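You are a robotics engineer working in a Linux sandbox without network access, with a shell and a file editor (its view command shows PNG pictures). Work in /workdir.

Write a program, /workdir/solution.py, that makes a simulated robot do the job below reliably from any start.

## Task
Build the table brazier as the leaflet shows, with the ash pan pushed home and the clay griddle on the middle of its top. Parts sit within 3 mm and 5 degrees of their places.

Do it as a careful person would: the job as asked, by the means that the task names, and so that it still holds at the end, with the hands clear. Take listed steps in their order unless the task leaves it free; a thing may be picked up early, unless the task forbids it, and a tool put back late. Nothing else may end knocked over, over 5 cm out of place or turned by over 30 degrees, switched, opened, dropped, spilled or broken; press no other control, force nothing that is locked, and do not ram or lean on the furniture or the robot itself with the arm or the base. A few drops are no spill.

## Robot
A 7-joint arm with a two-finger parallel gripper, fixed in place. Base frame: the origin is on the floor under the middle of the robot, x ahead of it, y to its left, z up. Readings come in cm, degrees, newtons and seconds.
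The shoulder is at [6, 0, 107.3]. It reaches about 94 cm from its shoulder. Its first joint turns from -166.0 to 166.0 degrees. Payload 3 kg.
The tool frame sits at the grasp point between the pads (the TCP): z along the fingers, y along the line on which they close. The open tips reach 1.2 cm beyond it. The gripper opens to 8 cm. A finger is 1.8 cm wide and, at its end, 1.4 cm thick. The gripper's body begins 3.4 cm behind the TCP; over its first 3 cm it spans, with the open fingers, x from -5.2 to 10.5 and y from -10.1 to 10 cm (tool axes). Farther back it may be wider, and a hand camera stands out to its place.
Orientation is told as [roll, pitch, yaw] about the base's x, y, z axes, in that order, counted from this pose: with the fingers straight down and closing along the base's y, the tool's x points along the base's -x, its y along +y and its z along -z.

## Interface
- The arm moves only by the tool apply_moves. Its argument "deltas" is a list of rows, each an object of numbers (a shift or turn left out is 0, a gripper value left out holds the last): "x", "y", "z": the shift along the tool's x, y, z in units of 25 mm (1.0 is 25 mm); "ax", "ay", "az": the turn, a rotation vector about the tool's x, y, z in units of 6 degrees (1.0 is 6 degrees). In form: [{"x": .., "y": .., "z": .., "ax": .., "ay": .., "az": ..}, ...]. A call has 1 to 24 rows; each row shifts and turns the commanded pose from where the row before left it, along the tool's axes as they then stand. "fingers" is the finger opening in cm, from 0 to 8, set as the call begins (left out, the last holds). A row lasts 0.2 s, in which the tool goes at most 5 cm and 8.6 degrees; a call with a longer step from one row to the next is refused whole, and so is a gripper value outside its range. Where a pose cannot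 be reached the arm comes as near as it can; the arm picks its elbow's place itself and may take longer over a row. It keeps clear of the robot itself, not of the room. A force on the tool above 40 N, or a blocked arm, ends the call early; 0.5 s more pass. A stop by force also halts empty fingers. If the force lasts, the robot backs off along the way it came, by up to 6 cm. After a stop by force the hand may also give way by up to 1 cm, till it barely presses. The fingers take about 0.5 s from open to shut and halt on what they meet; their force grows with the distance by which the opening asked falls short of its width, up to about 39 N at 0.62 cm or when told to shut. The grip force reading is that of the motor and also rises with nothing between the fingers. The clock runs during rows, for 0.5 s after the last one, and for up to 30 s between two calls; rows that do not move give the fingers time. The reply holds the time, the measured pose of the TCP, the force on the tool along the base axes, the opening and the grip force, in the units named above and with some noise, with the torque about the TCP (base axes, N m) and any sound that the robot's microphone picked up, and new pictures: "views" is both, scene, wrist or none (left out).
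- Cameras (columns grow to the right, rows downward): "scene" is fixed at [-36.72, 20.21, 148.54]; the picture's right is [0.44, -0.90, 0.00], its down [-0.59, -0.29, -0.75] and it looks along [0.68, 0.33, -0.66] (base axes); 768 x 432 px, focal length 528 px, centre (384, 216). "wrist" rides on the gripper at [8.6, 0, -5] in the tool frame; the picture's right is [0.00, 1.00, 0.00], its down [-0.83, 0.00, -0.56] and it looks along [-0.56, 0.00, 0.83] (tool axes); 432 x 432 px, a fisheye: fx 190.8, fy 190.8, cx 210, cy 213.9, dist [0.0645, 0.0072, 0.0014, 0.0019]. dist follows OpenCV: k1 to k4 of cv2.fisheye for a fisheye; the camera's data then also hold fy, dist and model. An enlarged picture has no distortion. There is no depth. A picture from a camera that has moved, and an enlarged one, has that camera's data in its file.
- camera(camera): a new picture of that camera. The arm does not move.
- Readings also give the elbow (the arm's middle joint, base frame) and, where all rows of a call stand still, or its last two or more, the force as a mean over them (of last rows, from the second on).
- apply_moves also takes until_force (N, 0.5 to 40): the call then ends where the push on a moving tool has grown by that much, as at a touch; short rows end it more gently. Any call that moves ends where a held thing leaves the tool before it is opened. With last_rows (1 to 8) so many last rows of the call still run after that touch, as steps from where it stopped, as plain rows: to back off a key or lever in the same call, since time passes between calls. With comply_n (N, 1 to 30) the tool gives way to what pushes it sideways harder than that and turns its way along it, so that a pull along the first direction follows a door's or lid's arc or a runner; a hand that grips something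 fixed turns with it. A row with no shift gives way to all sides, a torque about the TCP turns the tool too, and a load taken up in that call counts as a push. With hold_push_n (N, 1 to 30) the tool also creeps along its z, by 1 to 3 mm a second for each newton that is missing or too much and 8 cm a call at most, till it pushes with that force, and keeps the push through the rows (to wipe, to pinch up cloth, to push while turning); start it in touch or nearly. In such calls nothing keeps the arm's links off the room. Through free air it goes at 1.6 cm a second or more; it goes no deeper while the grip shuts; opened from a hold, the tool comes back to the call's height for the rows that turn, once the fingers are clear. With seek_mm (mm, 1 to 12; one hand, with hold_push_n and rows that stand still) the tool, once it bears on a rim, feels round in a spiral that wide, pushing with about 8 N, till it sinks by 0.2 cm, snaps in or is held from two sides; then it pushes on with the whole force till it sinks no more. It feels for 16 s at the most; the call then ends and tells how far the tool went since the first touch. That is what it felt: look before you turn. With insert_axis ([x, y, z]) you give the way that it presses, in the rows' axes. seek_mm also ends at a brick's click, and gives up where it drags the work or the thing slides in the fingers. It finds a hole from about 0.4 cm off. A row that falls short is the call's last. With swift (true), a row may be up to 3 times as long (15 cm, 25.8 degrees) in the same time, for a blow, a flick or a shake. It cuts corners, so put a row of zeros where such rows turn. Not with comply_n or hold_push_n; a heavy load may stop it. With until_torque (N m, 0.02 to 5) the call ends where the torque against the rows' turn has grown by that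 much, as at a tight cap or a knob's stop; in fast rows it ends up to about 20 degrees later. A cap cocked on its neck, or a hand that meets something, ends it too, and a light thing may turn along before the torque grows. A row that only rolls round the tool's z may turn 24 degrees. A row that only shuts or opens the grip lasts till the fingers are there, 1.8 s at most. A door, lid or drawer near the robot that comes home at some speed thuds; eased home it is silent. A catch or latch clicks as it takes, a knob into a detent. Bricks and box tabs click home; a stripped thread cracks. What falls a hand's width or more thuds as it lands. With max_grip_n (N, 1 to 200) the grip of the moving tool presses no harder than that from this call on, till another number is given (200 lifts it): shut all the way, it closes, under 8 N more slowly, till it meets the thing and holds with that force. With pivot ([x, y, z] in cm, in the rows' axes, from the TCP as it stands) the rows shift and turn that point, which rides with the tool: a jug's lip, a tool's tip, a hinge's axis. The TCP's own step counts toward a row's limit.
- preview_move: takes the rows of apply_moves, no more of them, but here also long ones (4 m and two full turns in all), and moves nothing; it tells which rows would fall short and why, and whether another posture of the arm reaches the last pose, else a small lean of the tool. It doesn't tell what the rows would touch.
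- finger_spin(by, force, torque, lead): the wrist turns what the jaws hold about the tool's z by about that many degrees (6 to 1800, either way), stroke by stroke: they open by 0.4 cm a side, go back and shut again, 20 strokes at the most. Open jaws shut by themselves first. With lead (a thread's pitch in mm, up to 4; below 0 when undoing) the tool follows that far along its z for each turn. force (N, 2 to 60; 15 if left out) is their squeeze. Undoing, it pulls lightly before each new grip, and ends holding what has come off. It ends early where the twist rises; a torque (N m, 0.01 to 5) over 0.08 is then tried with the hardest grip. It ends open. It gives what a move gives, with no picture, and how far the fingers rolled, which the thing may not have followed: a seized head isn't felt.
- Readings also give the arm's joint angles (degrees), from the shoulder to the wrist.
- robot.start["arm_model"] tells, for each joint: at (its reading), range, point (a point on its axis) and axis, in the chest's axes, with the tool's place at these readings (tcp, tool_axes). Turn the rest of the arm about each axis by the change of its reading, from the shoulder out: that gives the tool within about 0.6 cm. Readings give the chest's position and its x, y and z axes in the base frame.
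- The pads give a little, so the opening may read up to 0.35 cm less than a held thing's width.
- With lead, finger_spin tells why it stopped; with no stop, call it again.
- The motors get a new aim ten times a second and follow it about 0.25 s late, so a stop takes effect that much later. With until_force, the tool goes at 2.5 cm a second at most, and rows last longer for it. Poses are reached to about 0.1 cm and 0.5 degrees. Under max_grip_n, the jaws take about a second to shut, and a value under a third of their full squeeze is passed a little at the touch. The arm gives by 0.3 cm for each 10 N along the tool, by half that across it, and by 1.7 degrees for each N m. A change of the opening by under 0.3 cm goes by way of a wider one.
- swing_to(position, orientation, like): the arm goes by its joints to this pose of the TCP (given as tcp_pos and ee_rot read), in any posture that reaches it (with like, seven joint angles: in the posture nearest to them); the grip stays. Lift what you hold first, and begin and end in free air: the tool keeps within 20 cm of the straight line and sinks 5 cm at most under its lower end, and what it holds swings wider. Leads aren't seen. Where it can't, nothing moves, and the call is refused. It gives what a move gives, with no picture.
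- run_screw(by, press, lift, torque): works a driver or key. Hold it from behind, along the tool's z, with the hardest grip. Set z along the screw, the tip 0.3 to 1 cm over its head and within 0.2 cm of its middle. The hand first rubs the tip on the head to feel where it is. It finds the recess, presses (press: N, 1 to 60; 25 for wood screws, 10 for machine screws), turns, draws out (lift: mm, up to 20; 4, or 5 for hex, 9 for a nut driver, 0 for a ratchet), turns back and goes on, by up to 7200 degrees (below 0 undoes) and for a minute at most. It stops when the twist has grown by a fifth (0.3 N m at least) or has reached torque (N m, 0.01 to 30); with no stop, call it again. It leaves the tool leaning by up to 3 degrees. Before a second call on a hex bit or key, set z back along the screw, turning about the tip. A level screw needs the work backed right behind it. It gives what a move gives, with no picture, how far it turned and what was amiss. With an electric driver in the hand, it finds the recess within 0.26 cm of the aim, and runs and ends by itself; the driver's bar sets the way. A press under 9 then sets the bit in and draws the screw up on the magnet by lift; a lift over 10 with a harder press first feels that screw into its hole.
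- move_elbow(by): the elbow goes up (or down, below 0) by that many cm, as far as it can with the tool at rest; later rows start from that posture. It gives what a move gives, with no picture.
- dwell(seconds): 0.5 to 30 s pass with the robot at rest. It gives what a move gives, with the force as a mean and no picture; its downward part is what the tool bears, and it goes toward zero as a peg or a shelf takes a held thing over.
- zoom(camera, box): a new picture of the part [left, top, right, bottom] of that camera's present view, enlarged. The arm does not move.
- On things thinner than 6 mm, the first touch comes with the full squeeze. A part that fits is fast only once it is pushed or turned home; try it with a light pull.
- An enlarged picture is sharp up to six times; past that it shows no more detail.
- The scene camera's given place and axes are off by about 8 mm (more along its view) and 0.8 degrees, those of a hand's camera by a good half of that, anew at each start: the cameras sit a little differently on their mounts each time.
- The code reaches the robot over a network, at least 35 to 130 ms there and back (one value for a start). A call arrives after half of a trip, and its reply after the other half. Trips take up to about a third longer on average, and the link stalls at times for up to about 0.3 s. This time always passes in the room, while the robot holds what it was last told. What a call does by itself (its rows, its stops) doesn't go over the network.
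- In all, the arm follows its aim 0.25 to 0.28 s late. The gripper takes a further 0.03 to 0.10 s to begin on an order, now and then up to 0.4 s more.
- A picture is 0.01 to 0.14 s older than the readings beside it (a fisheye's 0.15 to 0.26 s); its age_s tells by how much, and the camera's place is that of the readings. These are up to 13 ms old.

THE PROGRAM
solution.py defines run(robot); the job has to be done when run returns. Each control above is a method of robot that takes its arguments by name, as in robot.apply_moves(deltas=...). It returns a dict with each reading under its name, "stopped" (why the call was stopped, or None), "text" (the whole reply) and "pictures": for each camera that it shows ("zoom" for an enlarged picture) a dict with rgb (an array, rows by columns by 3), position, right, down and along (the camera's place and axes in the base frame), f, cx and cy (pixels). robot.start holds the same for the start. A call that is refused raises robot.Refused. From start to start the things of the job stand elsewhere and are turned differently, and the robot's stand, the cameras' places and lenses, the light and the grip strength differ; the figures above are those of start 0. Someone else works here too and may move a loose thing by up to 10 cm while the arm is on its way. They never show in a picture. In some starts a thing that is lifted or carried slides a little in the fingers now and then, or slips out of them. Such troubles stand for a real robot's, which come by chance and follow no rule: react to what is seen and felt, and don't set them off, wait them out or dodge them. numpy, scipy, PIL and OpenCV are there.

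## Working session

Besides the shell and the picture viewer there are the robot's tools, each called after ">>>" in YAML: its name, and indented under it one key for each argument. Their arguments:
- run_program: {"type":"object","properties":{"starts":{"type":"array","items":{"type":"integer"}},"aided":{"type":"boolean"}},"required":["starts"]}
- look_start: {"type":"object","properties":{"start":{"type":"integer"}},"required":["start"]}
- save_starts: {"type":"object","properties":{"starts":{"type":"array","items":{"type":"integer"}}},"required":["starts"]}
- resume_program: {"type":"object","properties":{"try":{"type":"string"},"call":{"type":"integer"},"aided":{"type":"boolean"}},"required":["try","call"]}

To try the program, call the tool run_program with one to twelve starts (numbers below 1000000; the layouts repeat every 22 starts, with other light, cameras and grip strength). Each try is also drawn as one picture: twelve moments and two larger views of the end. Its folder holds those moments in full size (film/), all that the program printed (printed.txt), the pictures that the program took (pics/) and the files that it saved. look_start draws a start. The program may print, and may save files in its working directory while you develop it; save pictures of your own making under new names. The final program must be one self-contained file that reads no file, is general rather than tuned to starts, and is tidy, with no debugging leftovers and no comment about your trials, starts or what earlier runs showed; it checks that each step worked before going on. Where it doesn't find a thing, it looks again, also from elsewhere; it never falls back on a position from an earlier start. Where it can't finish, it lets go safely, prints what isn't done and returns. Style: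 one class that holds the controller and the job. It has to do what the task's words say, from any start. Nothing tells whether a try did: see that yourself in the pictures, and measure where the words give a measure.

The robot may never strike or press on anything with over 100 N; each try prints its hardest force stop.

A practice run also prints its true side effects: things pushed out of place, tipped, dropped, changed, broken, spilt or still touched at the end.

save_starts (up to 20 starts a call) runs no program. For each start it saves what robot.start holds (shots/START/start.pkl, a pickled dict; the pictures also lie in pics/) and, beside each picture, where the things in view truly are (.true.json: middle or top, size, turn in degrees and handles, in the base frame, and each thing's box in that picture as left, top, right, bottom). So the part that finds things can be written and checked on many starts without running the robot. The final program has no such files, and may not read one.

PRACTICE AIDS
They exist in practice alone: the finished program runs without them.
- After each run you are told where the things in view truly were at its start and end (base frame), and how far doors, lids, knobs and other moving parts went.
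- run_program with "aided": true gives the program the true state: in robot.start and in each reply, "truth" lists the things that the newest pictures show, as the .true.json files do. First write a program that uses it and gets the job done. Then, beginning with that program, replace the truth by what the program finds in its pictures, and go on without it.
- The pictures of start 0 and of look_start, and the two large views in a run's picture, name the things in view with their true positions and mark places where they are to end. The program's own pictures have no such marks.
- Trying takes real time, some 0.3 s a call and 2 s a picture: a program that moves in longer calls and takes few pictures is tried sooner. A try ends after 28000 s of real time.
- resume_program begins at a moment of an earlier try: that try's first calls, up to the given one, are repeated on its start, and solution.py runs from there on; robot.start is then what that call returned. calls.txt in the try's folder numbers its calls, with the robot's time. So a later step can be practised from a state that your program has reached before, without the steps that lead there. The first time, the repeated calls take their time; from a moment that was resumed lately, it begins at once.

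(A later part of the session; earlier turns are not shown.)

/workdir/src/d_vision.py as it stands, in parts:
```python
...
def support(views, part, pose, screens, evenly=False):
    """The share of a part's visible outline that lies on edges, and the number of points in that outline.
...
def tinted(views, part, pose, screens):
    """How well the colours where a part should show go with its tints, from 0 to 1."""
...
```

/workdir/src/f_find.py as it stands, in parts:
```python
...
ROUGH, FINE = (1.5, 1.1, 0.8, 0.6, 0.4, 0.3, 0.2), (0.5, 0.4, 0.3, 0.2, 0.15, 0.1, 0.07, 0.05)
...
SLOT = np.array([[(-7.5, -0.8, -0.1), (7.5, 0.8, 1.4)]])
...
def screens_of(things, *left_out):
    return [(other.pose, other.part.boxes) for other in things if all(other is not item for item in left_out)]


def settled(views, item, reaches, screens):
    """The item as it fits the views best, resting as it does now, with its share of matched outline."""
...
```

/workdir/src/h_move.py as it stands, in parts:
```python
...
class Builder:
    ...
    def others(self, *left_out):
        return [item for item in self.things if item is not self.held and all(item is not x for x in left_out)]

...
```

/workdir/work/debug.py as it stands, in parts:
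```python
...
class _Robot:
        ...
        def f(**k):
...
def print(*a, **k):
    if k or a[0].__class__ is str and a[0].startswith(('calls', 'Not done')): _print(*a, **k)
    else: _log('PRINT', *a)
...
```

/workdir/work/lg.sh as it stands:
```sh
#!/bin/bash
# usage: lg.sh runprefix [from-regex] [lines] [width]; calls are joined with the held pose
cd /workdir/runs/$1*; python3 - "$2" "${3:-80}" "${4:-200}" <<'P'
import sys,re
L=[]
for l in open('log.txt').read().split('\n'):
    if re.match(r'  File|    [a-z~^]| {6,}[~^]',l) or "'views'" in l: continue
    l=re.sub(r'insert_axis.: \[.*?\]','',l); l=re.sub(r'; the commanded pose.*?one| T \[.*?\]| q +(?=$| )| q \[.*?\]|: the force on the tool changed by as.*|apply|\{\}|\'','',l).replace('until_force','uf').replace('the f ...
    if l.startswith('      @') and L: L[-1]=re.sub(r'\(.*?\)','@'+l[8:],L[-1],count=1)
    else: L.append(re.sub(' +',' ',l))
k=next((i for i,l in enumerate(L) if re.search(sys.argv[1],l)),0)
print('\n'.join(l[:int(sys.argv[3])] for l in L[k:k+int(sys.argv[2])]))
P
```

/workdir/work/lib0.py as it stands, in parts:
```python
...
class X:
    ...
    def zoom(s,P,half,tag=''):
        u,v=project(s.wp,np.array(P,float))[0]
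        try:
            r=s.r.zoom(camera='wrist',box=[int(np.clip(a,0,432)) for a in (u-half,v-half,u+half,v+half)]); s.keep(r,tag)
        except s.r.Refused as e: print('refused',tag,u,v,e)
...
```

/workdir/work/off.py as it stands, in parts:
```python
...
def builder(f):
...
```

View /workdir/runs/083_start558/film.png

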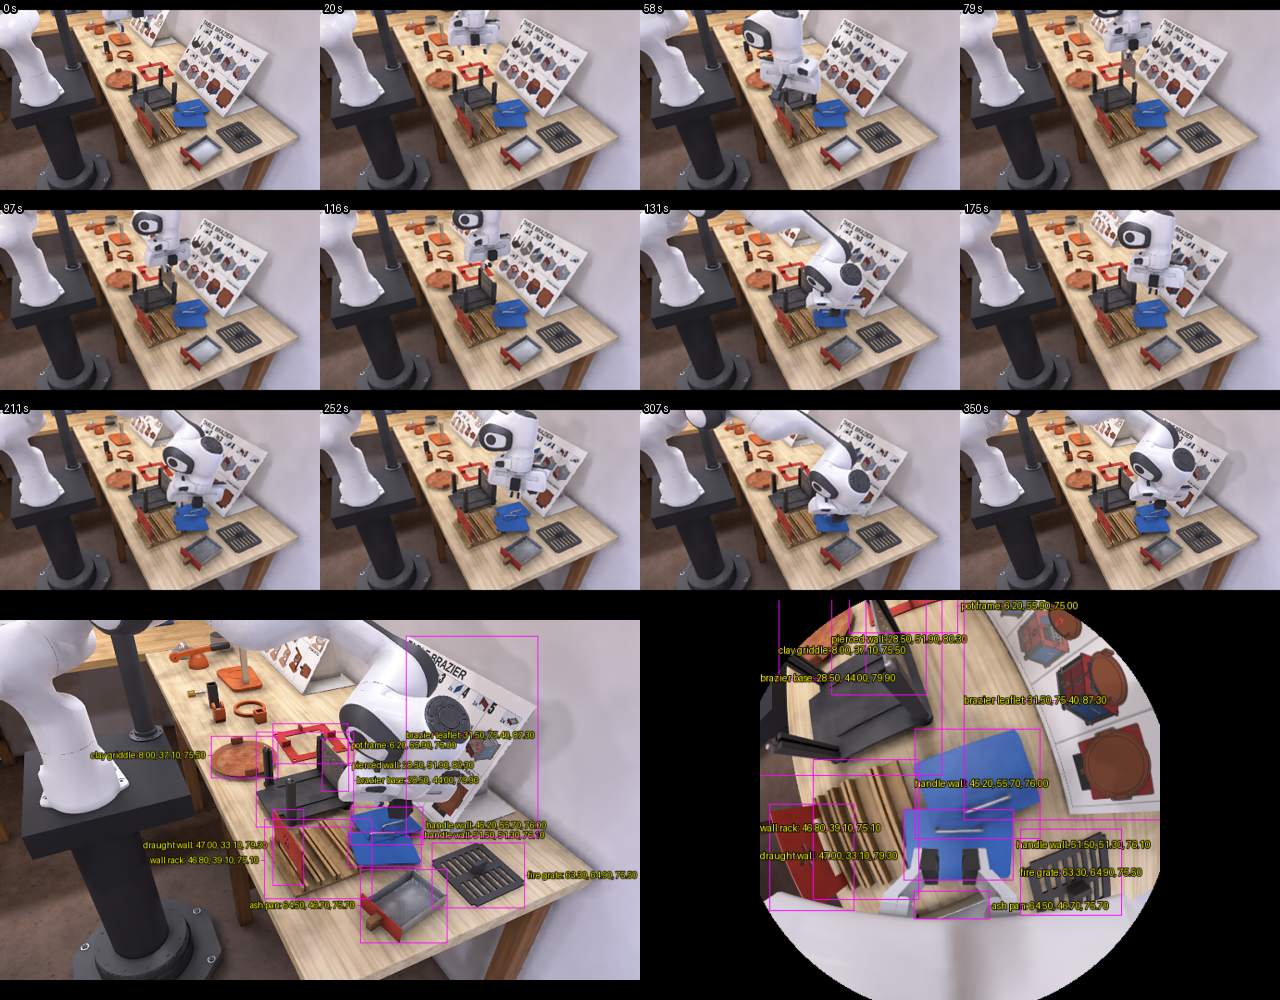

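```bash
cd /workdir; ls -d runs/*_start8 runs/*_start30 runs/*_start{206,404,514,536,558,118,316} 2>/dev/null | tr '\n' ' '; echo; ls -t work/x*.py | tr '\n' ' '; echo; cd work; ./lg.sh 083_start558 'INSTALL handle' 34 170; python3 - <<'P'
import cv2,glob,numpy as np
fs=sorted(glob.glob('/workdir/runs/083_start558/pics/*zoom.png')); print([f[-12:-9] for f in fs])
P
```

```text
runs/008_start8 runs/037_start206 runs/041_start404 runs/046_start404 runs/047_start404 runs/048_start404 runs/049_start404 runs/050_start404 runs/052_start8 runs/053_start206 runs/062_start514 runs/069_start536 runs/078_start8 runs/083_start558 
work/xprev.py work/xelb.py work/xtw.py work/xpan.py work/xdrop2.py work/xone.py work/xpinch.py work/xspread.py work/xpress.py work/xdraw.py work/xenter.py work/xhand.py work/xslide.py work/xsweep.py work/xdrop.py work/x4.py work/x1.py work/x3.py work/x2.py work/x0.py 
INSTALL handle wall call 61 cpu 34
ROUND call 61
 #62 t122.8 12 (22.25 5.00 14.88 | 0.0 10.1 -39.2) F [-0.4, -0.4, -0.1] w 1.34 0.1 
REMEASURE handle wall True (24.39 5.05 1.97 | 91.4 -3.7 -111.2) change (-0.01 0.05 0.00 | 0.5 -0.0 -0.6) d006_re_handle_wall
REMEASURE handle wall True (9.84 11.56 1.80 | 91.3 2.7 87.6) change (0.00 0.04 0.00 | 1.1 0.0 1.4) d007_re_handle_wall
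TAKE handle wall (-0.00 1.90 7.24 | -0.0 60.6 90.0) open 6.800000000000001 scoop 61 short 0.0
 #65 t128.0 5 {fingers: 6.8} (18.75 7.30 9.69 | -4.1 30.4 -23.2) F [-0.7, -0.6, -0.1] w 6.84 0.1
REMEASURE handle wall True (24.39 5.05 1.96 | 91.2 -3.6 -111.1) change (0.00 -0.01 -0.00 | -0.2 0.0 -0.1) d008_re_handle_wall
 #68 t131.2 3 {uf: 6} (18.49 7.40 6.04 | -4.1 30.4 -23.3) F [-1.3, 0.2, -0.2] w 6.84 0.1
 #69 t133.2 7 {uf: 5} (18.69 7.24 3.55 | -4.1 30.4 -23.3) F [-0.8, 1.6, -1.1] w 6.84 0.1 
 #70 t134.8 4 {fingers: 0.0} (18.69 7.24 3.56 | -4.1 30.4 -23.3) F [0.22, 0.04, 0.13] w 5.19 27.2
 #71 t137.3 12 {uf: 15} (18.63 7.33 6.41 | -4.5 30.8 -23.3) F [0.2, 0.1, 0.0] w 0.0 21.3 STOP 10: the held thing left the tool 
RAISE in take the handle wall slipped out of the fingers
PRINT the handle wall slipped out of the fingers
 #72 t139.6 6 {uf: 10, fingers: 1.5} (18.67 7.25 10.42 | -4.5 30.8 -23.3) F [0.0, 0.6, -0.3] w 1.51 0.1
AGAIN call 72
 #73 t142.7 11 (20.96 10.51 23.14 | 0.2 19.9 52.0) F [0.0, -0.2, 0.0] w 1.51 0.1 
 #75 t146.4 11 (14.70 8.31 23.25 | -0.1 -5.0 -17.7) F [-0.7, 1.1, -0.5] w 1.51 0.0 
 #77 t151.8 19 (20.39 3.82 23.29 | -0.4 -4.7 122.1) F [0.1, 0.3, 0.5] w 1.51 0.0 
 BASE (0.05 -0.05 -0.02 | 0.0 -0.0 -0.2) 0.82/1609
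REMEASURE draught wall True (18.25 -12.02 0.82 | 0.4 0.0 2.4) change (0.05 -0.04 0.00 | 0.6 0.0 -0.3) d009_re_draught_wall
REMEASURE handle wall True (9.82 11.73 1.70 | 90.1 3.8 87.6) change (0.11 -0.11 0.06 | -1.2 -0.1 -1.1) d010_re_handle_wall
REMEASURE rack True (18.00 -5.92 0.01 | 0.0 -0.0 2.4) change (0.01 -0.02 -0.00 | 0.0 -0.0 -0.1) d011_re_rack
REMEASURE grate True (34.69 19.57 0.01 | -0.0 0.0 91.8) change (0.04 -0.01 -0.00 | -0.0 0.0 -0.0) d012_re_grate
REMEASURE ash pan True (36.83 -3.06 0.01 | -0.0 -0.0 12.6) change (0.02 0.03 -0.00 | 0.0 0.0 -0.0) d013_re_ash_pan
FOUND handle wall 0.83 (24.40 5.17 1.87 | 90.5 -3.5 -111.0) fallen False placed False d014_again
ROUND call 78
 #79 t174.9 22 (19.46 7.33 15.00 | -0.1 -4.7 -39.4) F [0.3, -0.1, -0.3] w 1.51 0.1 
REMEASURE handle wall True (24.40 5.21 1.97 | 91.4 -3.8 -111.1) change (-0.03 0.10 0.02 | 0.8 -0.1 0.4) d015_re_handle_wall
REMEASURE handle wall True (9.81 11.71 1.83 | 91.1 2.7 87.7) change (-0.04 0.13 -0.01 | 1.0 0.0 1.1) d016_re_handle_wall
SLIDE handle wall (18.62 7.20 4.93 | -0.0 5.0 135.0) [ 2.3 -1.3 -0. ] 
 #82 t187.9 23 {fingers: 0.0} (18.61 7.22 11.03 | -0.0 5.4 135.2) F [0.5, -0.7, -0.1] w 0.01 21.2 
REMEASURE handle wall True (24.37 5.22 2.00 | 91.5 -3.7 -111.0) change (0.00 0.03 0.03 | 0.1 0.0 -0.1) d017_re_handle_wall
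 #85 t191.9 7 {uf: 5} (18.44 7.09 5.55 | -0.2 4.9 135.0) F [-0.5, 0.6, 0.8] w 0.01 20.6 
['006', '009', '013', '016', '029', '033', '043', '044', '076', '080', '083', '101', '105', '114', '118', '135', '138', '152', '155', '169', '172']
```

```bash
cd /workdir/work; for f in xpinch xspread xpress xdraw xhand; do echo "--- $f"; cut -c1-200 $f.py | head -32; done; python3 - <<'P'
import cv2,glob,numpy as np
d='/workdir/runs/083_start558/pics/'
ims=[cv2.resize(cv2.imread(d+n+'_zoom.png'),(600,600),interpolation=cv2.INTER_CUBIC) for n in ('076','080','083','105','118','138')]
cv2.imwrite('v.png',np.vstack([np.hstack(ims[:3]),np.hstack(ims[3:])]))
P
```

```text
--- xpinch
def EXPERIMENT(b):
    B = b.base.pose
    it, other = sorted((t for t in b.things if t.kind == 'handle wall'), key=lambda t: (inverse(B) @ t.pose)[0, 3])
    b.locate(other, WALL_PLACES['right'])
    U = it.pose
    p1, p2 = carry(U, (-2.7, 0.25, 6.8)), carry(U, (2.35, -0.6, 10.2))
    d = unit(p2 - p1); poses = []
    for s in (1, -1):
        y = s * d; z = unit(-Z + (Z @ y) * y); P = np.eye(4); P[:3, :3] = np.c_[np.cross(y, z), y, z]; P[:3, 3] = (p1 + p2) / 2 - TIP * z
        poses.append(P)
    m = b.ease([[p] for p in poses], 7.6, blocks_of(b.others(it, other))); _log('M', m, _rel(poses[0] @ DOWN))
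    p = poses[int(np.argmax(m))]
    b.travel(shift(z=4) @ p, fingers=7.6)
    b.glide(shift(z=0.6) @ p, 0.6, until_force=6, views='wrist')
    b.step(-1.0 * Z, 0.1, until_force=4)
    b.rest(10, fingers=0.0, views='wrist'); _log('TRUTH', _truth_of('handle'))
    for _ in range(3):
        b.rest(24, views='wrist'); _log('TRUTH', _truth_of('handle'))
    b.rest(4, fingers=7.6)
    b.step(5 * Z, 1.0, views='wrist'); _log('TRUTH', _truth_of('handle'))
    b.locate(other, WALL_PLACES['right'])
--- xspread
def EXPERIMENT(b):
    B = b.base.pose
    it, other = sorted((t for t in b.things if t.kind == 'handle wall'), key=lambda t: (inverse(B) @ t.pose)[0, 3])
    b.locate(other, WALL_PLACES['right'])
    side = np.sign(carry(inverse(other.pose) @ it.pose, (0, 0, 0))[0] + 0.0)
    corner = min((carry(inverse(other.pose) @ it.pose, (x, 0, 9)) for x in (6.3, -6.3)), key=np.linalg.norm); _log('CORNER', corner)
    poses = [other.pose @ shift(0.65 * corner[0], 0.5 + TIP, 8.7) @ turn(X, -90 + 8) @ turn(Z, k) @ DOWN for k in (0, 180)]
    m = b.ease([[p] for p in poses], 0, blocks_of(b.others(it, other))); _log('M', m, _rel(poses[0] @ DOWN), [carry(poses[0], (0, y, TIP)).round(2) for y in (1.4, -1.4)])
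    p = poses[int(np.argmax(m))]
    b.travel(shift(z=4) @ p, fingers=0.0)
    b.glide(shift(z=0.6) @ p, 0.6, until_force=6, views='wrist')
    b.step(-1.5 * Z, 0.1, until_force=5)
    b.bear([b.tool()] * 8, 28, views='wrist')
    for w in (1.0, 2.0, 3.5):
        b.bear([b.tool()] * 6, 28, fingers=w, views='wrist'); _log('TRUTH', _truth_of('handle'))
    b.step(5 * Z, 1.0, views='wrist'); _log('TRUTH', _truth_of('handle'))
--- xpress
def EXPERIMENT(b):
    B = b.base.pose
    it, other = sorted((t for t in b.things if t.kind == 'handle wall'), key=lambda t: (inverse(B) @ t.pose)[0, 3])
    views = b.locate(it, WALL_PLACES['right'])
    b.cover = lambda *a: 0
    ps = [p for p in presses_for(it, outward(b.arm, it.pose), heading(B[:3, 0])) if p.cost < 0.2]
    m = b.holds(it, [np.eye(4)], ps)[0]
    p = ps[int(np.argmax(m))]
    _, goal = b.come_to(it, Record(**{**vars(p), 'pose': inverse(it.pose) @ p.pose}), views)
    b.glide(shift(z=0.6) @ goal, 0.8, until_force=5)
    b.step(-1.1 * Z, 0.1, until_force=4)
    for f in (8, 14, 20, 28):
        b.bear([b.tool()] * 8, f, views='wrist')
        _log('TRUTH', _truth_of('handle'))
    b.step(4 * Z, 1.0)
    b.locate(it, WALL_PLACES['right'])
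    _log('TRUTH', _truth_of('handle'))
--- xdraw
def EXPERIMENT(b):
    B = b.base.pose
    it = min((t for t in b.things if t.kind == 'handle wall'), key=lambda t: (inverse(B) @ t.pose)[0, 3])
    views = b.locate(it, WALL_PLACES['right'])
    gs = [by_the_handle(it, yaw, tilt, 60, 0) for yaw in (90, -90) for tilt in range(-32, 33, 8)]
    for g in gs: g.rise = []
    b.cover = lambda *a: 0
    m = b.holds(it, [it.pose], gs)[0]; _log('MERITS', m.round(1))
    g = gs[int(np.argmax(np.minimum(m, 0.8) - [g.cost for g in gs]))]
    near, goal = b.come_to(it, g, views)
    b.glide(near, until_force=6); b.step(goal[:3, 3] - b.tool()[:3, 3], 0.4, until_force=5)
    b.rest(4, fingers=0.0)
    b.step(0.35 * Z, 0.2)
    b.rest(2, views='wrist')
    for _ in range(2):
        b.step(B[:3, :3] @ (-0.5, 2.0, 0), 0.3, until_force=6)
        b.rest(2, views='wrist')
    b.rest(3, fingers=6.8); b.step(5 * Z)
    it.pose = shift(*B[:3, :3] @ (-1, 4, 0)) @ it.pose
    b.locate(it, WALL_PLACES['right'])
--- xhand
# tilt, steep, off, air
VARIANTS = [(0, 60, 0.15, 0.15), (8, 60, 0.15, 0.15), (16, 60, 0.0, 0.15), (24, 60, 0.15, 0.15), (32, 60, 0.0, 0.15), (0, 45, 0.15, 0.15), (16, 45, 0.15, 0.15), (32, 45, 0.15, 0.15), (-8, 60, 0.15, 0.
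def EXPERIMENT(b):
    place = WALL_PLACES['left']
    for n, v in enumerate(VARIANTS):
        try:
            if b.dropped: b.find_again()
            it = b.choose('handle wall')
            views = b.locate(it, place)
            if not (lies(it) and it.pose[2, 1] > 0.5): _log('NOT LYING'); return
            gs = [by_the_handle(it, yaw, *v) for yaw in (90, -90)]
            b.attempts = []
            m = b.holds(it, [it.pose], gs)[0]
            _log('VARIANT', n, v, m.round(1))
            if m.max() < -0.1: continue
            g = gs[int(np.argmax(m))]
            if n == 0: home = it.pose
            p0 = it.pose
            b.take(it, g, views)
            top = b.tool()
            axis = it.pose[:3, 0]
            at = shift(*top[:3, 3])
            up = turn(axis, slant(it.pose[:3, 2]) - 13)
            if slant((up @ it.pose)[:3, 2]) > 20: up = inverse(up)
            b.glide(shift(z=2) @ at @ up @ inverse(at) @ top, 1.0, until_force=6)
            b.rest(15)
            b.sight(over_base=False)
            b.glide(top, 1.0)
            back = shift(*(home - p0)[:2, 3])
            b.send(paced([b.tool()] + [back @ p0 @ p for p in g.rise[::-1][:-2]], 0.5, 3), until_force=5)
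            b.held = None
            b.rest(3, fingers=6.8); b.step(5 * Z)
```

View /workdir/work/v.png

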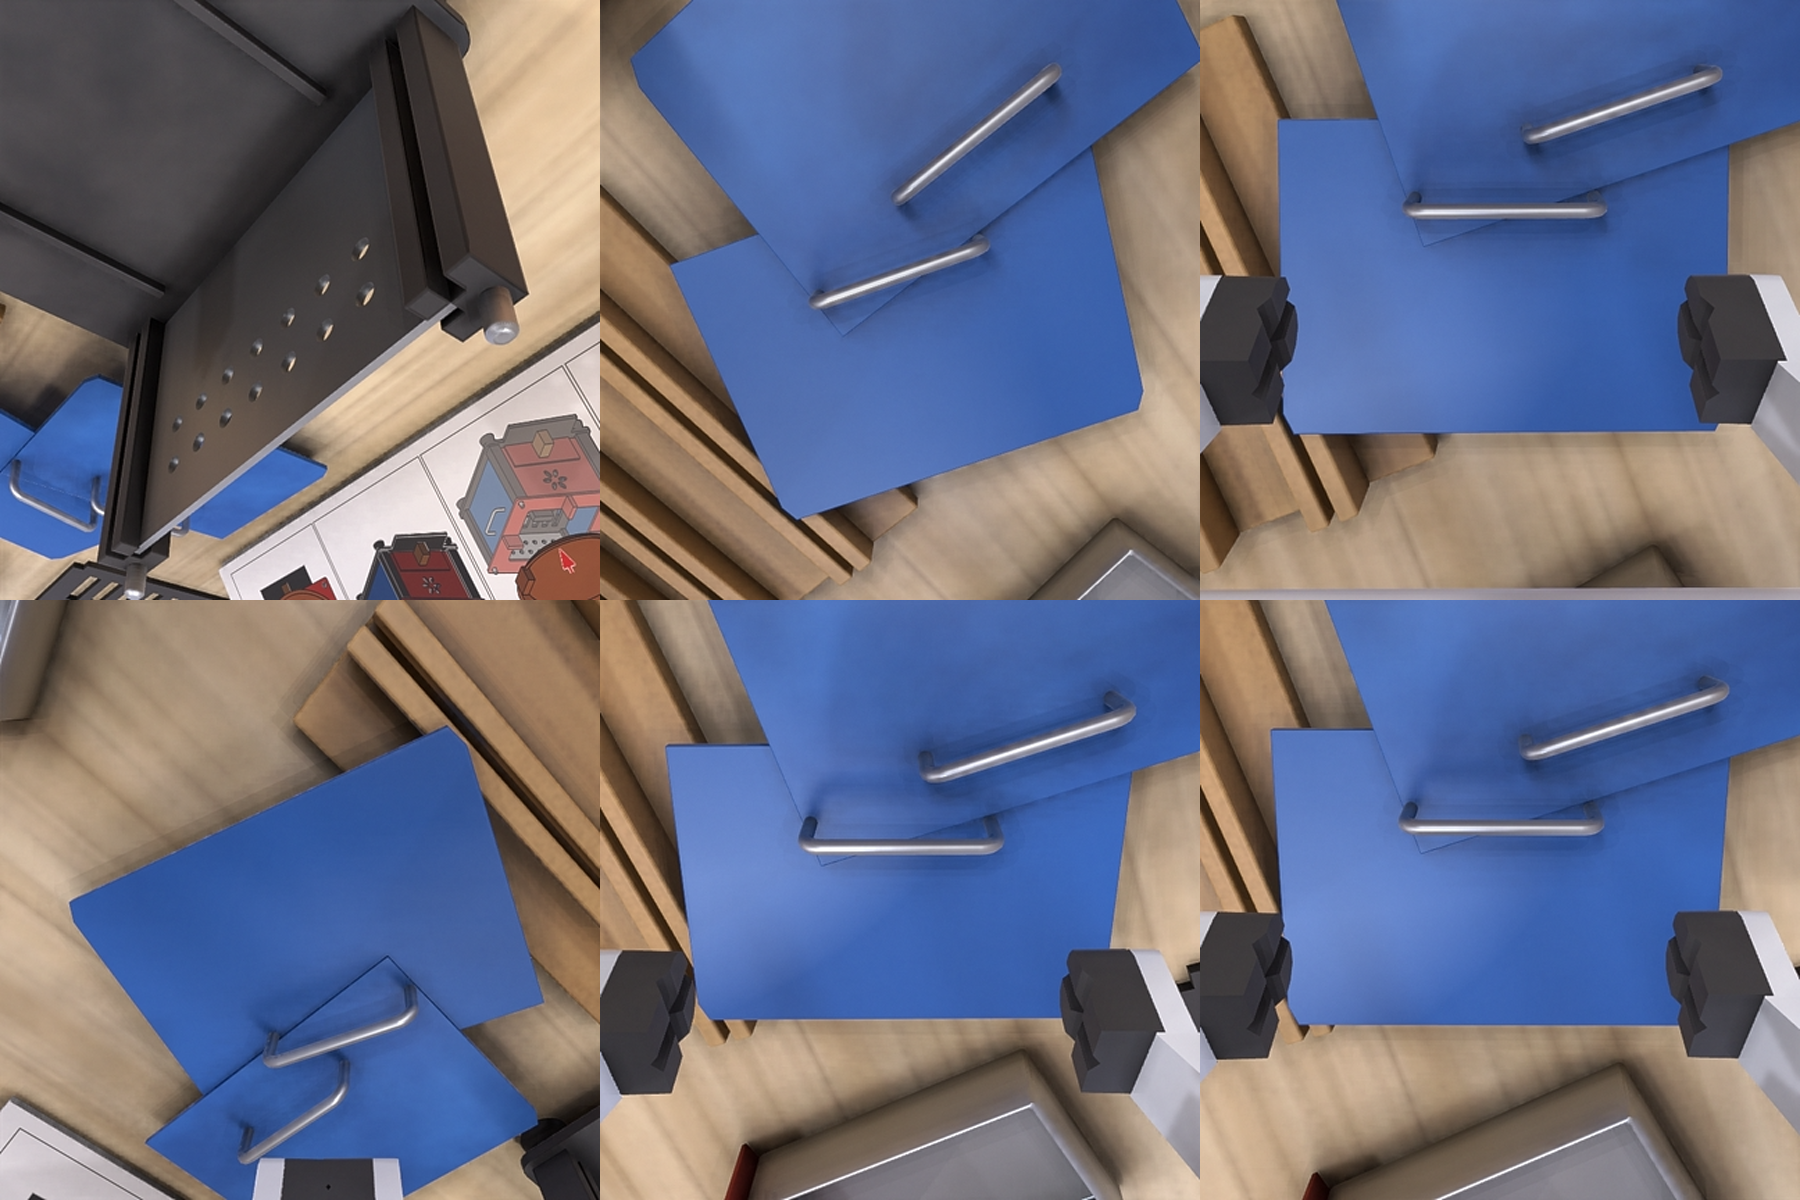

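```bash
cd /workdir/work; ./lg.sh 083_start565 'SPOT' 120 150 | grep -v "^ #\|BASE" | head -34; echo; ./lg.sh 083_start567 'SPOT' 100 150 | grep -v "^ #\|BASE" | grep -i "pierced\|SPOT" | head -14
```

```text
SPOT d001_spot missing [] 
 base 0.82 (-0.00 -0.00 0.00 | 0.0 0.0 0.0) 
 leaflet 0.00 (3.04 20.27 0.48 | 60.5 0.0 -0.0) 
 pot frame 0.87 (-22.39 11.90 -0.01 | 0.0 0.0 90.0) 
 griddle 0.83 (-20.01 -6.78 -0.00 | 0.0 0.0 20.8) 
 draught wall 0.77 (17.38 -12.62 0.80 | -0.3 -0.0 173.2) 
 handle wall 0.95 (26.64 11.37 2.44 | 104.7 0.3 -0.3) 
 handle wall 0.84 (18.14 -6.23 0.80 | 1.1 0.0 -6.8) 
 pierced wall 0.64 (17.75 -9.36 0.80 | 0.2 -0.0 173.3) 
 rack 0.78 (18.08 -6.62 -0.00 | -0.0 0.0 -6.7) 
 grate 0.87 (34.63 21.18 -0.00 | 0.0 -0.0 111.1) 
 ash pan 0.71 (37.37 -13.50 -0.00 | -0.0 0.0 4.8)
INSTALL pierced wall call 20 cpu 31
ROUND call 20
REMEASURE pierced wall False (17.72 -9.33 0.80 | 0.2 -0.0 173.2) change (0.00 0.00 0.00 | -0.0 0.0 -0.0) d002_re_pierced_wall
REMEASURE pierced wall False (17.73 -9.32 0.81 | 0.2 -0.0 173.3) change (0.00 0.00 0.00 | -0.0 0.0 -0.0) d003_re_pierced_wall
REMEASURE pierced wall False (17.77 -9.31 0.82 | 0.2 -0.0 173.4) change (0.00 0.00 0.00 | -0.0 0.0 -0.0) d004_re_pierced_wall
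REMEASURE pierced wall True (17.72 -9.36 0.82 | 0.0 -0.0 173.2) change (0.01 -0.01 0.01 | -0.1 0.0 0.0) d005_re_pierced_wall
TAKE pierced wall (-0.00 0.00 8.45 | 0.0 -0.0 0.0) open 1.3 scoop 0 short 0.0
REMEASURE pierced wall False (17.72 -9.36 0.82 | 0.0 -0.0 173.2) change (-0.00 0.00 0.00 | -0.0 0.0 -0.0) d006_re_pierced_wall
RAISE in take the pierced wall is no longer where it was
PRINT the pierced wall is no longer where it was
ROUND call 36
REMEASURE pierced wall False (17.71 -9.30 0.82 | 0.0 -0.0 173.2) change (-0.00 0.00 0.00 | -0.0 0.0 -0.0) d007_re_pierced_wall
REMEASURE pierced wall False (17.73 -9.33 0.83 | 0.0 -0.0 173.3) change (-0.00 0.00 0.00 | -0.0 0.0 -0.0) d008_re_pierced_wall
REMEASURE pierced wall True (17.76 -9.29 0.84 | -0.1 -0.0 173.3) change (-0.01 -0.02 0.01 | -0.1 -0.0 -0.0) d009_re_pierced_wall
TAKE pierced wall (0.00 -0.00 8.45 | 0.0 -0.0 180.0) open 1.3 scoop 0 short 0.0
REMEASURE pierced wall False (17.76 -9.29 0.84 | -0.1 -0.0 173.3) change (-0.00 -0.00 0.00 | 0.0 0.0 -0.0) d010_re_pierced_wall
RAISE in take the pierced wall is no longer where it was
PRINT the pierced wall is no longer where it was
ROUND call 49
REMEASURE pierced wall False (17.74 -9.33 0.83 | -0.1 -0.0 173.2) change (-0.00 -0.00 0.00 | 0.0 0.0 -0.0) d011_re_pierced_wall
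REMEASURE pierced wall False (17.75 -9.33 0.84 | -0.1 -0.0 173.2) change (-0.00 -0.00 0.00 | 0.0 0.0 -0.0) d012_re_pierced_wall
REMEASURE pierced wall True (17.76 -9.26 0.85 | 0.2 0.0 -6.6) change (0.01 -0.03 0.00 | 0.1 -0.0 180.0) d013_re_pierced_wall

SPOT d001_spot missing [pierced wall] 
SPOT d002_spot missing [] 
 pierced wall 0.56 (19.23 -8.64 0.80 | -0.1 -0.0 -7.8)
INSTALL pierced wall call 28 cpu 38
REMEASURE pierced wall False (19.25 -8.61 0.80 | -0.1 -0.0 -7.9) change (0.00 0.00 0.00 | 0.0 0.0 0.0) d003_re_pierced_wall
REMEASURE pierced wall False (19.27 -8.59 0.82 | -0.1 -0.0 -7.8) change (0.00 0.00 0.00 | 0.0 0.0 0.0) d004_re_pierced_wall
REMEASURE pierced wall True (19.24 -8.48 0.83 | -0.0 0.0 -7.4) change (-0.02 0.06 0.00 | 0.0 -0.0 0.3) d005_re_pierced_wall
TAKE pierced wall (0.00 -0.00 8.45 | 0.0 -0.0 180.0) open 1.3 scoop 0 short 0.0
REMEASURE pierced wall True (19.24 -8.47 0.83 | -0.1 0.0 -7.5) change (-0.00 0.00 0.00 | -0.0 -0.0 -0.1) d006_re_pierced_wall
SIGHT pierced wall base (0.07 0.08 0.01 | -0.0 -0.0 -0.0) item (-0.05 6.51 12.07 | -0.0 -0.5 -0.0) from grip (0.10 -0.04 0.03 | -0.1 0.3 0.1) [0.43/21
REMEASURE pierced wall False (0.00 6.60 1.80 | -0.0 0.0 -0.0) change (-0.00 0.00 0.00 | -0.0 0.0 -0.0) d008_re_pierced_wall
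REMEASURE pierced wall True (0.04 6.69 1.65 | -0.2 -0.5 -0.2) change (0.04 0.09 -0.15 | -0.2 -0.5 -0.2) d009_re_pierced_wall
```

```bash
cd /workdir/work; ./lg.sh 083_start559 'TAKE grate' 52 170 | grep -v BASE
```

```text
TAKE grate (-0.03 0.00 2.72 | 0.0 5.0 180.0) open 2.96 scoop 0 short 0.0
 #207 t405.7 24 {fingers: 2.96} (33.37 11.61 9.09 | -0.5 6.1 176.9) F [0.7, -0.4, -0.2] w 3.0 0.2 
 #208 t406.7 2 {fingers: 2.96} (33.68 11.42 8.84 | 0.4 5.3 -171.5) F [0.3, 0.7, 0.8] w 3.0 0.0
REMEASURE grate True (33.70 11.38 0.05 | -0.0 -0.0 8.7) change (0.01 -0.02 -0.01 | 0.0 -0.0 -0.0) d029_re_grate
 #211 t410.1 3 {uf: 6} (33.67 11.50 5.27 | -0.1 5.0 -171.4) F [0.4, -0.3, 0.8] w 3.0 0.1
 #212 t412.1 7 {uf: 5} (33.64 11.41 2.81 | 0.0 5.0 -171.5) F [0.8, -0.5, -0.6] w 3.0 0.0 
 #213 t413.7 4 {fingers: 0.0} (33.64 11.40 2.81 | 0.0 5.0 -171.4) F [-0.17, 0.11, 0.32] w 1.01 25.2
 #214 t415.7 7 {uf: 15} @(33.82 11.29 3.01 | 0.1 0.1 8.6) F [0.8, 0.2, -3.6] w 1.01 24.7 
 #215 t416.9 3 (33.76 11.38 5.78 | 0.0 5.0 -171.4) F [0.07, 0.27, -3.94] w 1.01 24.7
SIGHT grate base (-0.00 0.00 0.00 | 0.0 0.0 -0.0) item (33.85 11.34 2.99 | 0.1 -0.0 8.5) from grip (0.07 -0.03 0.03 | -0.0 -0.1 0.1) [0.86/386] d030_sight_grate
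 #217 t422.8 21 (-0.12 -0.08 15.12 | 0.1 4.7 -180.0) F [0.8, 0.1, -3.1] w 1.01 25.4 
SIGHT grate base (-0.11 0.02 0.01 | 0.0 -0.0 -0.1) item (0.06 -0.11 12.32 | -0.0 0.8 0.1) from grip (0.11 -0.02 0.09 | 0.0 -0.5 0.1) [0.48/389, 0.48/389, 0.65/253] d031_s
 #221 t431.2 3 {uf: 6} @(0.06 0.09 11.36 | 0.2 -0.1 -0.0) F [0.3, 0.1, -3.2] w 1.01 24.9
 #222 t432.0 1 {uf: 6} @(0.09 -0.03 11.32 | 0.2 0.0 -0.0) F [-0.2, 0.1, -3.2] w 1.01 25.0
 #223 t432.8 1 {uf: 6} @(-0.02 0.01 11.33 | 0.2 0.0 -0.0) F [-0.4, -0.5, -2.5] w 1.01 25.0
 #224 t436.2 14 {uf: 3} @(-0.09 0.04 10.14 | 0.2 0.0 -0.0) F [0.0, 0.1, -3.8] w 1.01 24.9 
 #225 t439.0 11 {uf: 6} @(-0.11 0.08 6.06 | 0.1 0.0 -0.0) F [0.4, 0.1, -3.1] w 1.01 25.4 
 #226 t440.3 10 {uf: 4} @(-0.09 0.08 6.05 | 0.2 0.0 -0.0) F [0.3, -0.2, -2.3] w 1.01 24.9 STOP 4
 #227 t441.6 10 {uf: 4} @(-0.10 0.09 6.05 | 0.2 0.0 -0.0) F [-0.1, -1.1, -2.2] w 1.01 24.9 STOP 4
 #228 t442.7 10 {uf: 4} @(-0.10 0.09 6.05 | 0.2 0.0 -0.0) F [-0.3, 0.2, -3.1] w 1.01 25.2 STOP 3
 #229 t444.1 10 {uf: 4} @(-0.10 0.08 6.05 | 0.2 0.0 -0.0) F [-0.1, 0.8, -1.4] w 1.01 24.8 STOP 4
RAISE in advance the grate does not come to rest where it should
PRINT the grate does not come to rest where it should
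 #230 t447.4 13 {uf: 15} @(-0.05 -0.00 12.36 | 0.1 -0.1 -0.0) F [0.3, 0.0, -3.5] w 1.01 24.8 
 #231 t452.4 21 (33.72 11.64 6.69 | -0.1 5.0 -171.4) F [-0.6, 0.6, -3.8] w 1.01 25.0 
 #232 t453.6 move_0 {by: 1.1} (33.75 11.67 6.79 | -0.2 4.9 -170.9) F [-0.7, -0.8, -3.3] w 1.01 25.0 
 #233 t454.3 1 {uf: 6} (33.72 11.34 6.84 | -0.1 5.0 -171.0) F [0.7, 0.7, -0.3] w 0.0 19.6
RAISE in glide the grate slipped out of the fingers
PRINT the grate slipped out of the fingers
AGAIN call 233
 #234 t455.2 24 (33.73 11.29 6.78 | -0.1 5.0 -171.0) F [1.0, 0.7, 0.2] w 0.0 20.0 STOP 1: the held thing left the tool 
RAISE in travel the arm was stopped on its way (STOP 1: the held thing left the tool)
PRINT the arm was stopped on its way (STOP 1: the held thing left the tool)
 #235 t457.4 6 {uf: 10, fingers: 1.5} (33.78 11.28 10.81 | -0.1 4.9 -171.0) F [-0.1, -0.5, -0.4] w 1.5 0.0
ROUND call 235
 #236 t462.9 24 (19.85 2.08 22.39 | -0.1 9.7 9.9) F [0.4, -0.4, -0.2] w 1.5 0.2 
 #238 t465.9 7 (26.98 1.86 25.10 | 0.2 -4.9 49.8) F [0.8, -0.1, -1.0] w 1.5 0.0 
 #240 t469.0 8 (20.60 0.95 23.31 | -0.2 3.0 100.9) F [0.4, 0.3, 0.1] w 1.5 0.0 
SPOT d032_spot missing [] 
 base 0.87 (0.00 0.00 0.00 | 0.0 0.0 0.0) 
 leaflet 0.00 (3.03 20.25 0.61 | 60.5 0.0 0.1) 
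 pot frame 0.87 (-22.40 11.81 0.06 | -0.0 0.0 90.1) 
 griddle 0.88 (-18.62 -7.48 0.06 | -0.0 0.0 87.9) 
 rack 0.78 (17.88 -8.21 0.06 | -0.0 -0.0 0.7) 
 grate 0.97 (33.79 11.63 -0.00 | -0.0 -0.0 9.0)
 #242 t476.2 16 (29.52 12.44 13.74 | -0.3 -20.0 -9.0) F [0.3, 0.0, 0.4] w 1.5 0.3 
REMEASURE grate True (33.78 11.70 -0.00 | -0.0 -0.0 9.0) change (-0.01 0.07 0.00 | 0.0 -0.0 0.0) d033_re_grate
TAKE grate (-0.03 0.00 2.72 | 0.0 -5.0 0.0) open 2.96 scoop 0 short 0.0
 #245 t481.4 4 {fingers: 2.96} (33.68 11.81 8.76 | 0.1 -5.1 9.0) F [-0.2, -0.4, 0.0] w 3.01 0.1
REMEASURE grate True (33.78 11.68 0.00 | -0.0 -0.0 9.0) change (-0.00 -0.02 0.00 | 0.0 -0.0 -0.0) d034_re_grate
 #248 t485.5 3 {uf: 6} (33.77 11.74 5.22 | 0.1 -5.1 9.0) F [-0.6, -0.8, -0.1] w 3.01 0.0
```

```bash
cd /workdir/work; cat > t7.py <<'E'
from off import *
for f in sorted(glob.glob('/workdir/runs/083_start56[57]/d0*re_pierced_wall.pkl')):
    b,views=builder(f); it=next(t for t in b.things if t.kind=='pierced wall'); S=screens_of(b.others(it))
    r=settled(views,it,ROUGH[2:]+FINE[3:],S); last=[v for v in views if np.array_equal(v.seat,views[-1].seat)]; l=settled(last,r,(),S)
    S2=S+[(it.pose,SLOT)]
    print(f[23:31],len(views),'score %.2f latest %.2f/%d'%(r.score,l.score,l.count),'share %.2f'%support(views,r.part,r.pose,S2)[0],'tint %.2f'%tinted(views,r.part,r.pose,S2),'latest share %.2f tint %.2f'%(support(last,r.part,r.pose,S2)[0],tinted(last,r.part,r.pose,S2)))
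E
python3 t7.py; grep -n "def tinted" -B32 -A22 ../src/d_vision.py | cut -d- -f2- | cut -c1-150; python3 -c "
import cv2,numpy as np
d='/workdir/runs/083_start565/'
a=[cv2.imread(d+n+'_re_pierced_wall.jpg') for n in ('d002','d006')];a=[i[:,-1296:] for i in a];cv2.imwrite('v.png',cv2.resize(np.vstack(a),None,fx=.8,fy=.8,interpolation=cv2.INTER_AREA))"
```

```text
565/d002 2 score 0.18 latest 0.36/180 share 0.76 tint 0.17 latest share 0.97 tint 0.28
565/d003 4 score 0.22 latest 0.26/180 share 0.72 tint 0.21 latest share 0.72 tint 0.28
565/d004 4 score 0.36 latest 0.62/180 share 0.70 tint 0.37 latest share 0.83 tint 0.56
565/d005 4 score 0.42 latest 0.50/180 share 0.80 tint 0.38 latest share 0.94 tint 0.40
565/d006 6 score 0.29 latest 0.09/360 share 0.74 tint 0.28 latest share 0.66 tint 0.10
565/d007 2 score 0.05 latest 0.06/180 share 0.58 tint 0.07 latest share 0.59 tint 0.08
565/d008 4 score 0.16 latest 0.31/180 share 0.64 tint 0.18 latest share 0.74 tint 0.32
565/d009 4 score 0.49 latest 0.87/180 share 0.75 tint 0.46 latest share 0.94 tint 0.76
565/d010 6 score 0.35 latest 0.05/222 share 0.73 tint 0.33 latest share 0.69 tint 0.05
565/d011 2 score 0.03 latest 0.04/180 share 0.53 tint 0.04 latest share 0.57 tint 0.05
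565/d012 4 score 0.35 latest 0.81/180 share 0.72 tint 0.35 latest share 0.92 tint 0.67
565/d013 4 score 0.79 latest 0.86/180 share 0.86 tint 0.66 latest share 0.93 tint 0.75
565/d014 6 score 0.56 latest 0.25/180 share 0.81 tint 0.50 latest share 0.76 tint 0.25
565/d016 2 score 0.12 latest 0.11/117 share 0.32 tint 0.00 latest share 0.33 tint 0.00
565/d017 4 score 0.17 latest 0.14/152 share 0.33 tint 0.00 latest share 0.33 tint 0.00
565/d018 4 score 0.43 latest 0.63/114 share 0.63 tint 0.30 latest share 0.90 tint 0.59
567/d003 2 score 0.22 latest 0.22/360 share 0.71 tint 0.23 latest share 0.71 tint 0.23
567/d004 4 score 0.26 latest 0.53/172 share 0.74 tint 0.25 latest share 0.89 tint 0.45
567/d005 4 score 0.64 latest 0.89/180 share 0.83 tint 0.55 latest share 0.97 tint 0.85
567/d006 6 score 0.47 latest 0.18/222 share 0.79 tint 0.42 latest share 0.75 tint 0.18
567/d008 2 score 0.22 latest 0.27/147 share 0.41 tint 0.12 latest share 0.50 tint 0.21
567/d009 4 score 0.38 latest 0.37/234 share 0.54 tint 0.28 latest share 0.43 tint 0.27
            m = match(view, camera, part, pose, screens, reach)
            if m is None:
                continue
            world = carry(pose, part.points[m.index])
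            points = carry(inverse(camera), world)
            slope = np.stack([np.sum((project(view, points + 1e-3 * axis) - m.pixels) * m.normals, 1)
                              for axis in np.eye(3)], 1) / 1e-3
            own = slope @ camera[:3, :3].T @ pivot[:3, :3]
            own *= np.abs(own) > 0.1 * np.linalg.norm(own, axis=1, keepdims=True)      # so slight a pull is mostly blur
            lever = carry(inverse(pivot), world) - state[:3]
            rows = np.c_[own, np.cross(lever, own), -slope, -np.cross(points, slope)]
            weight = m.clear / (1 + (m.offsets / np.maximum(0.5 * reach * m.scale, 0.8)) ** 2) ** 2
            weight /= 3 + (m.scale * (0.03 + 0.4 * reach)) ** 2
            square += rows.T @ (rows * weight[:, None])
            pull += rows.T @ (weight * m.offsets)
        state += np.linalg.solve(square, pull)
    return pivot @ nudge(state[:6]) @ local, nudge(state[6:])


def filling(part):
    """Points inside a part, with their tints and their weights."""
    inside, owners = [], []
    for (low, high), owner in zip(part.boxes, part.box_owners):
        counts = np.maximum(1, np.round((high - low) / 0.7)).astype(int)
        lattice = np.stack(np.meshgrid(*[(np.arange(n) + 0.5) / n for n in counts]), -1).reshape(-1, 3)
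        inside.append(low + lattice * (high - low))
        owners += [owner] * len(lattice)
    tints = part.tints[np.searchsorted(part.owners, owners)]
    weights = np.bincount(tints)[tints] ** -0.8 * np.select([tints == ANY, tints == METAL], [0.001, 0.4], 1)
    return np.concatenate(inside), tints, weights / weights.sum()


196:def tinted(views, part, pose, screens):
    """How well the colours where a part should show go with its tints, from 0 to 1."""
    inside, tints, weights = (values[::3] for values in filling(part))
    unlike = tints[:, None] != part.tints[np.searchsorted(part.owners, part.box_owners)]
    points, total, seen = carry(pose, inside), 0.0, 1e-3
    for view in views:
        local, eye = carry(inverse(view.camera), points), view.camera[:3, 3]
        pixels = project(view, local)
        covered = np.any(crossed(part.boxes, carry(inverse(pose), eye), inside) & unlike, 1)
        vote = weights * in_picture(view, local, pixels, 1) * ~(covered | hidden(points, eye, screens + [view.hand]))
        total += vote @ tint_maps(sample(view.rgb, pixels[None]))[0, np.arange(len(tints)), tints]
        seen += vote.sum()
    return total / seen


def stencil(part, rest):
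    """Points that should show a resting part's tints, and, weighted below zero, points that should not."""
    inside, tints, weights = filling(part)
    inside = carry(rest, inside)
    around = (inside[:, None] + 1.1 * np.array([X, Y, -X, -Y])).reshape(-1, 3)
    free = np.ones(len(around), bool)
    for height in (-0.6, 0, 0.6):
        local = carry(inverse(rest), around + height * Z)[:, None]
```

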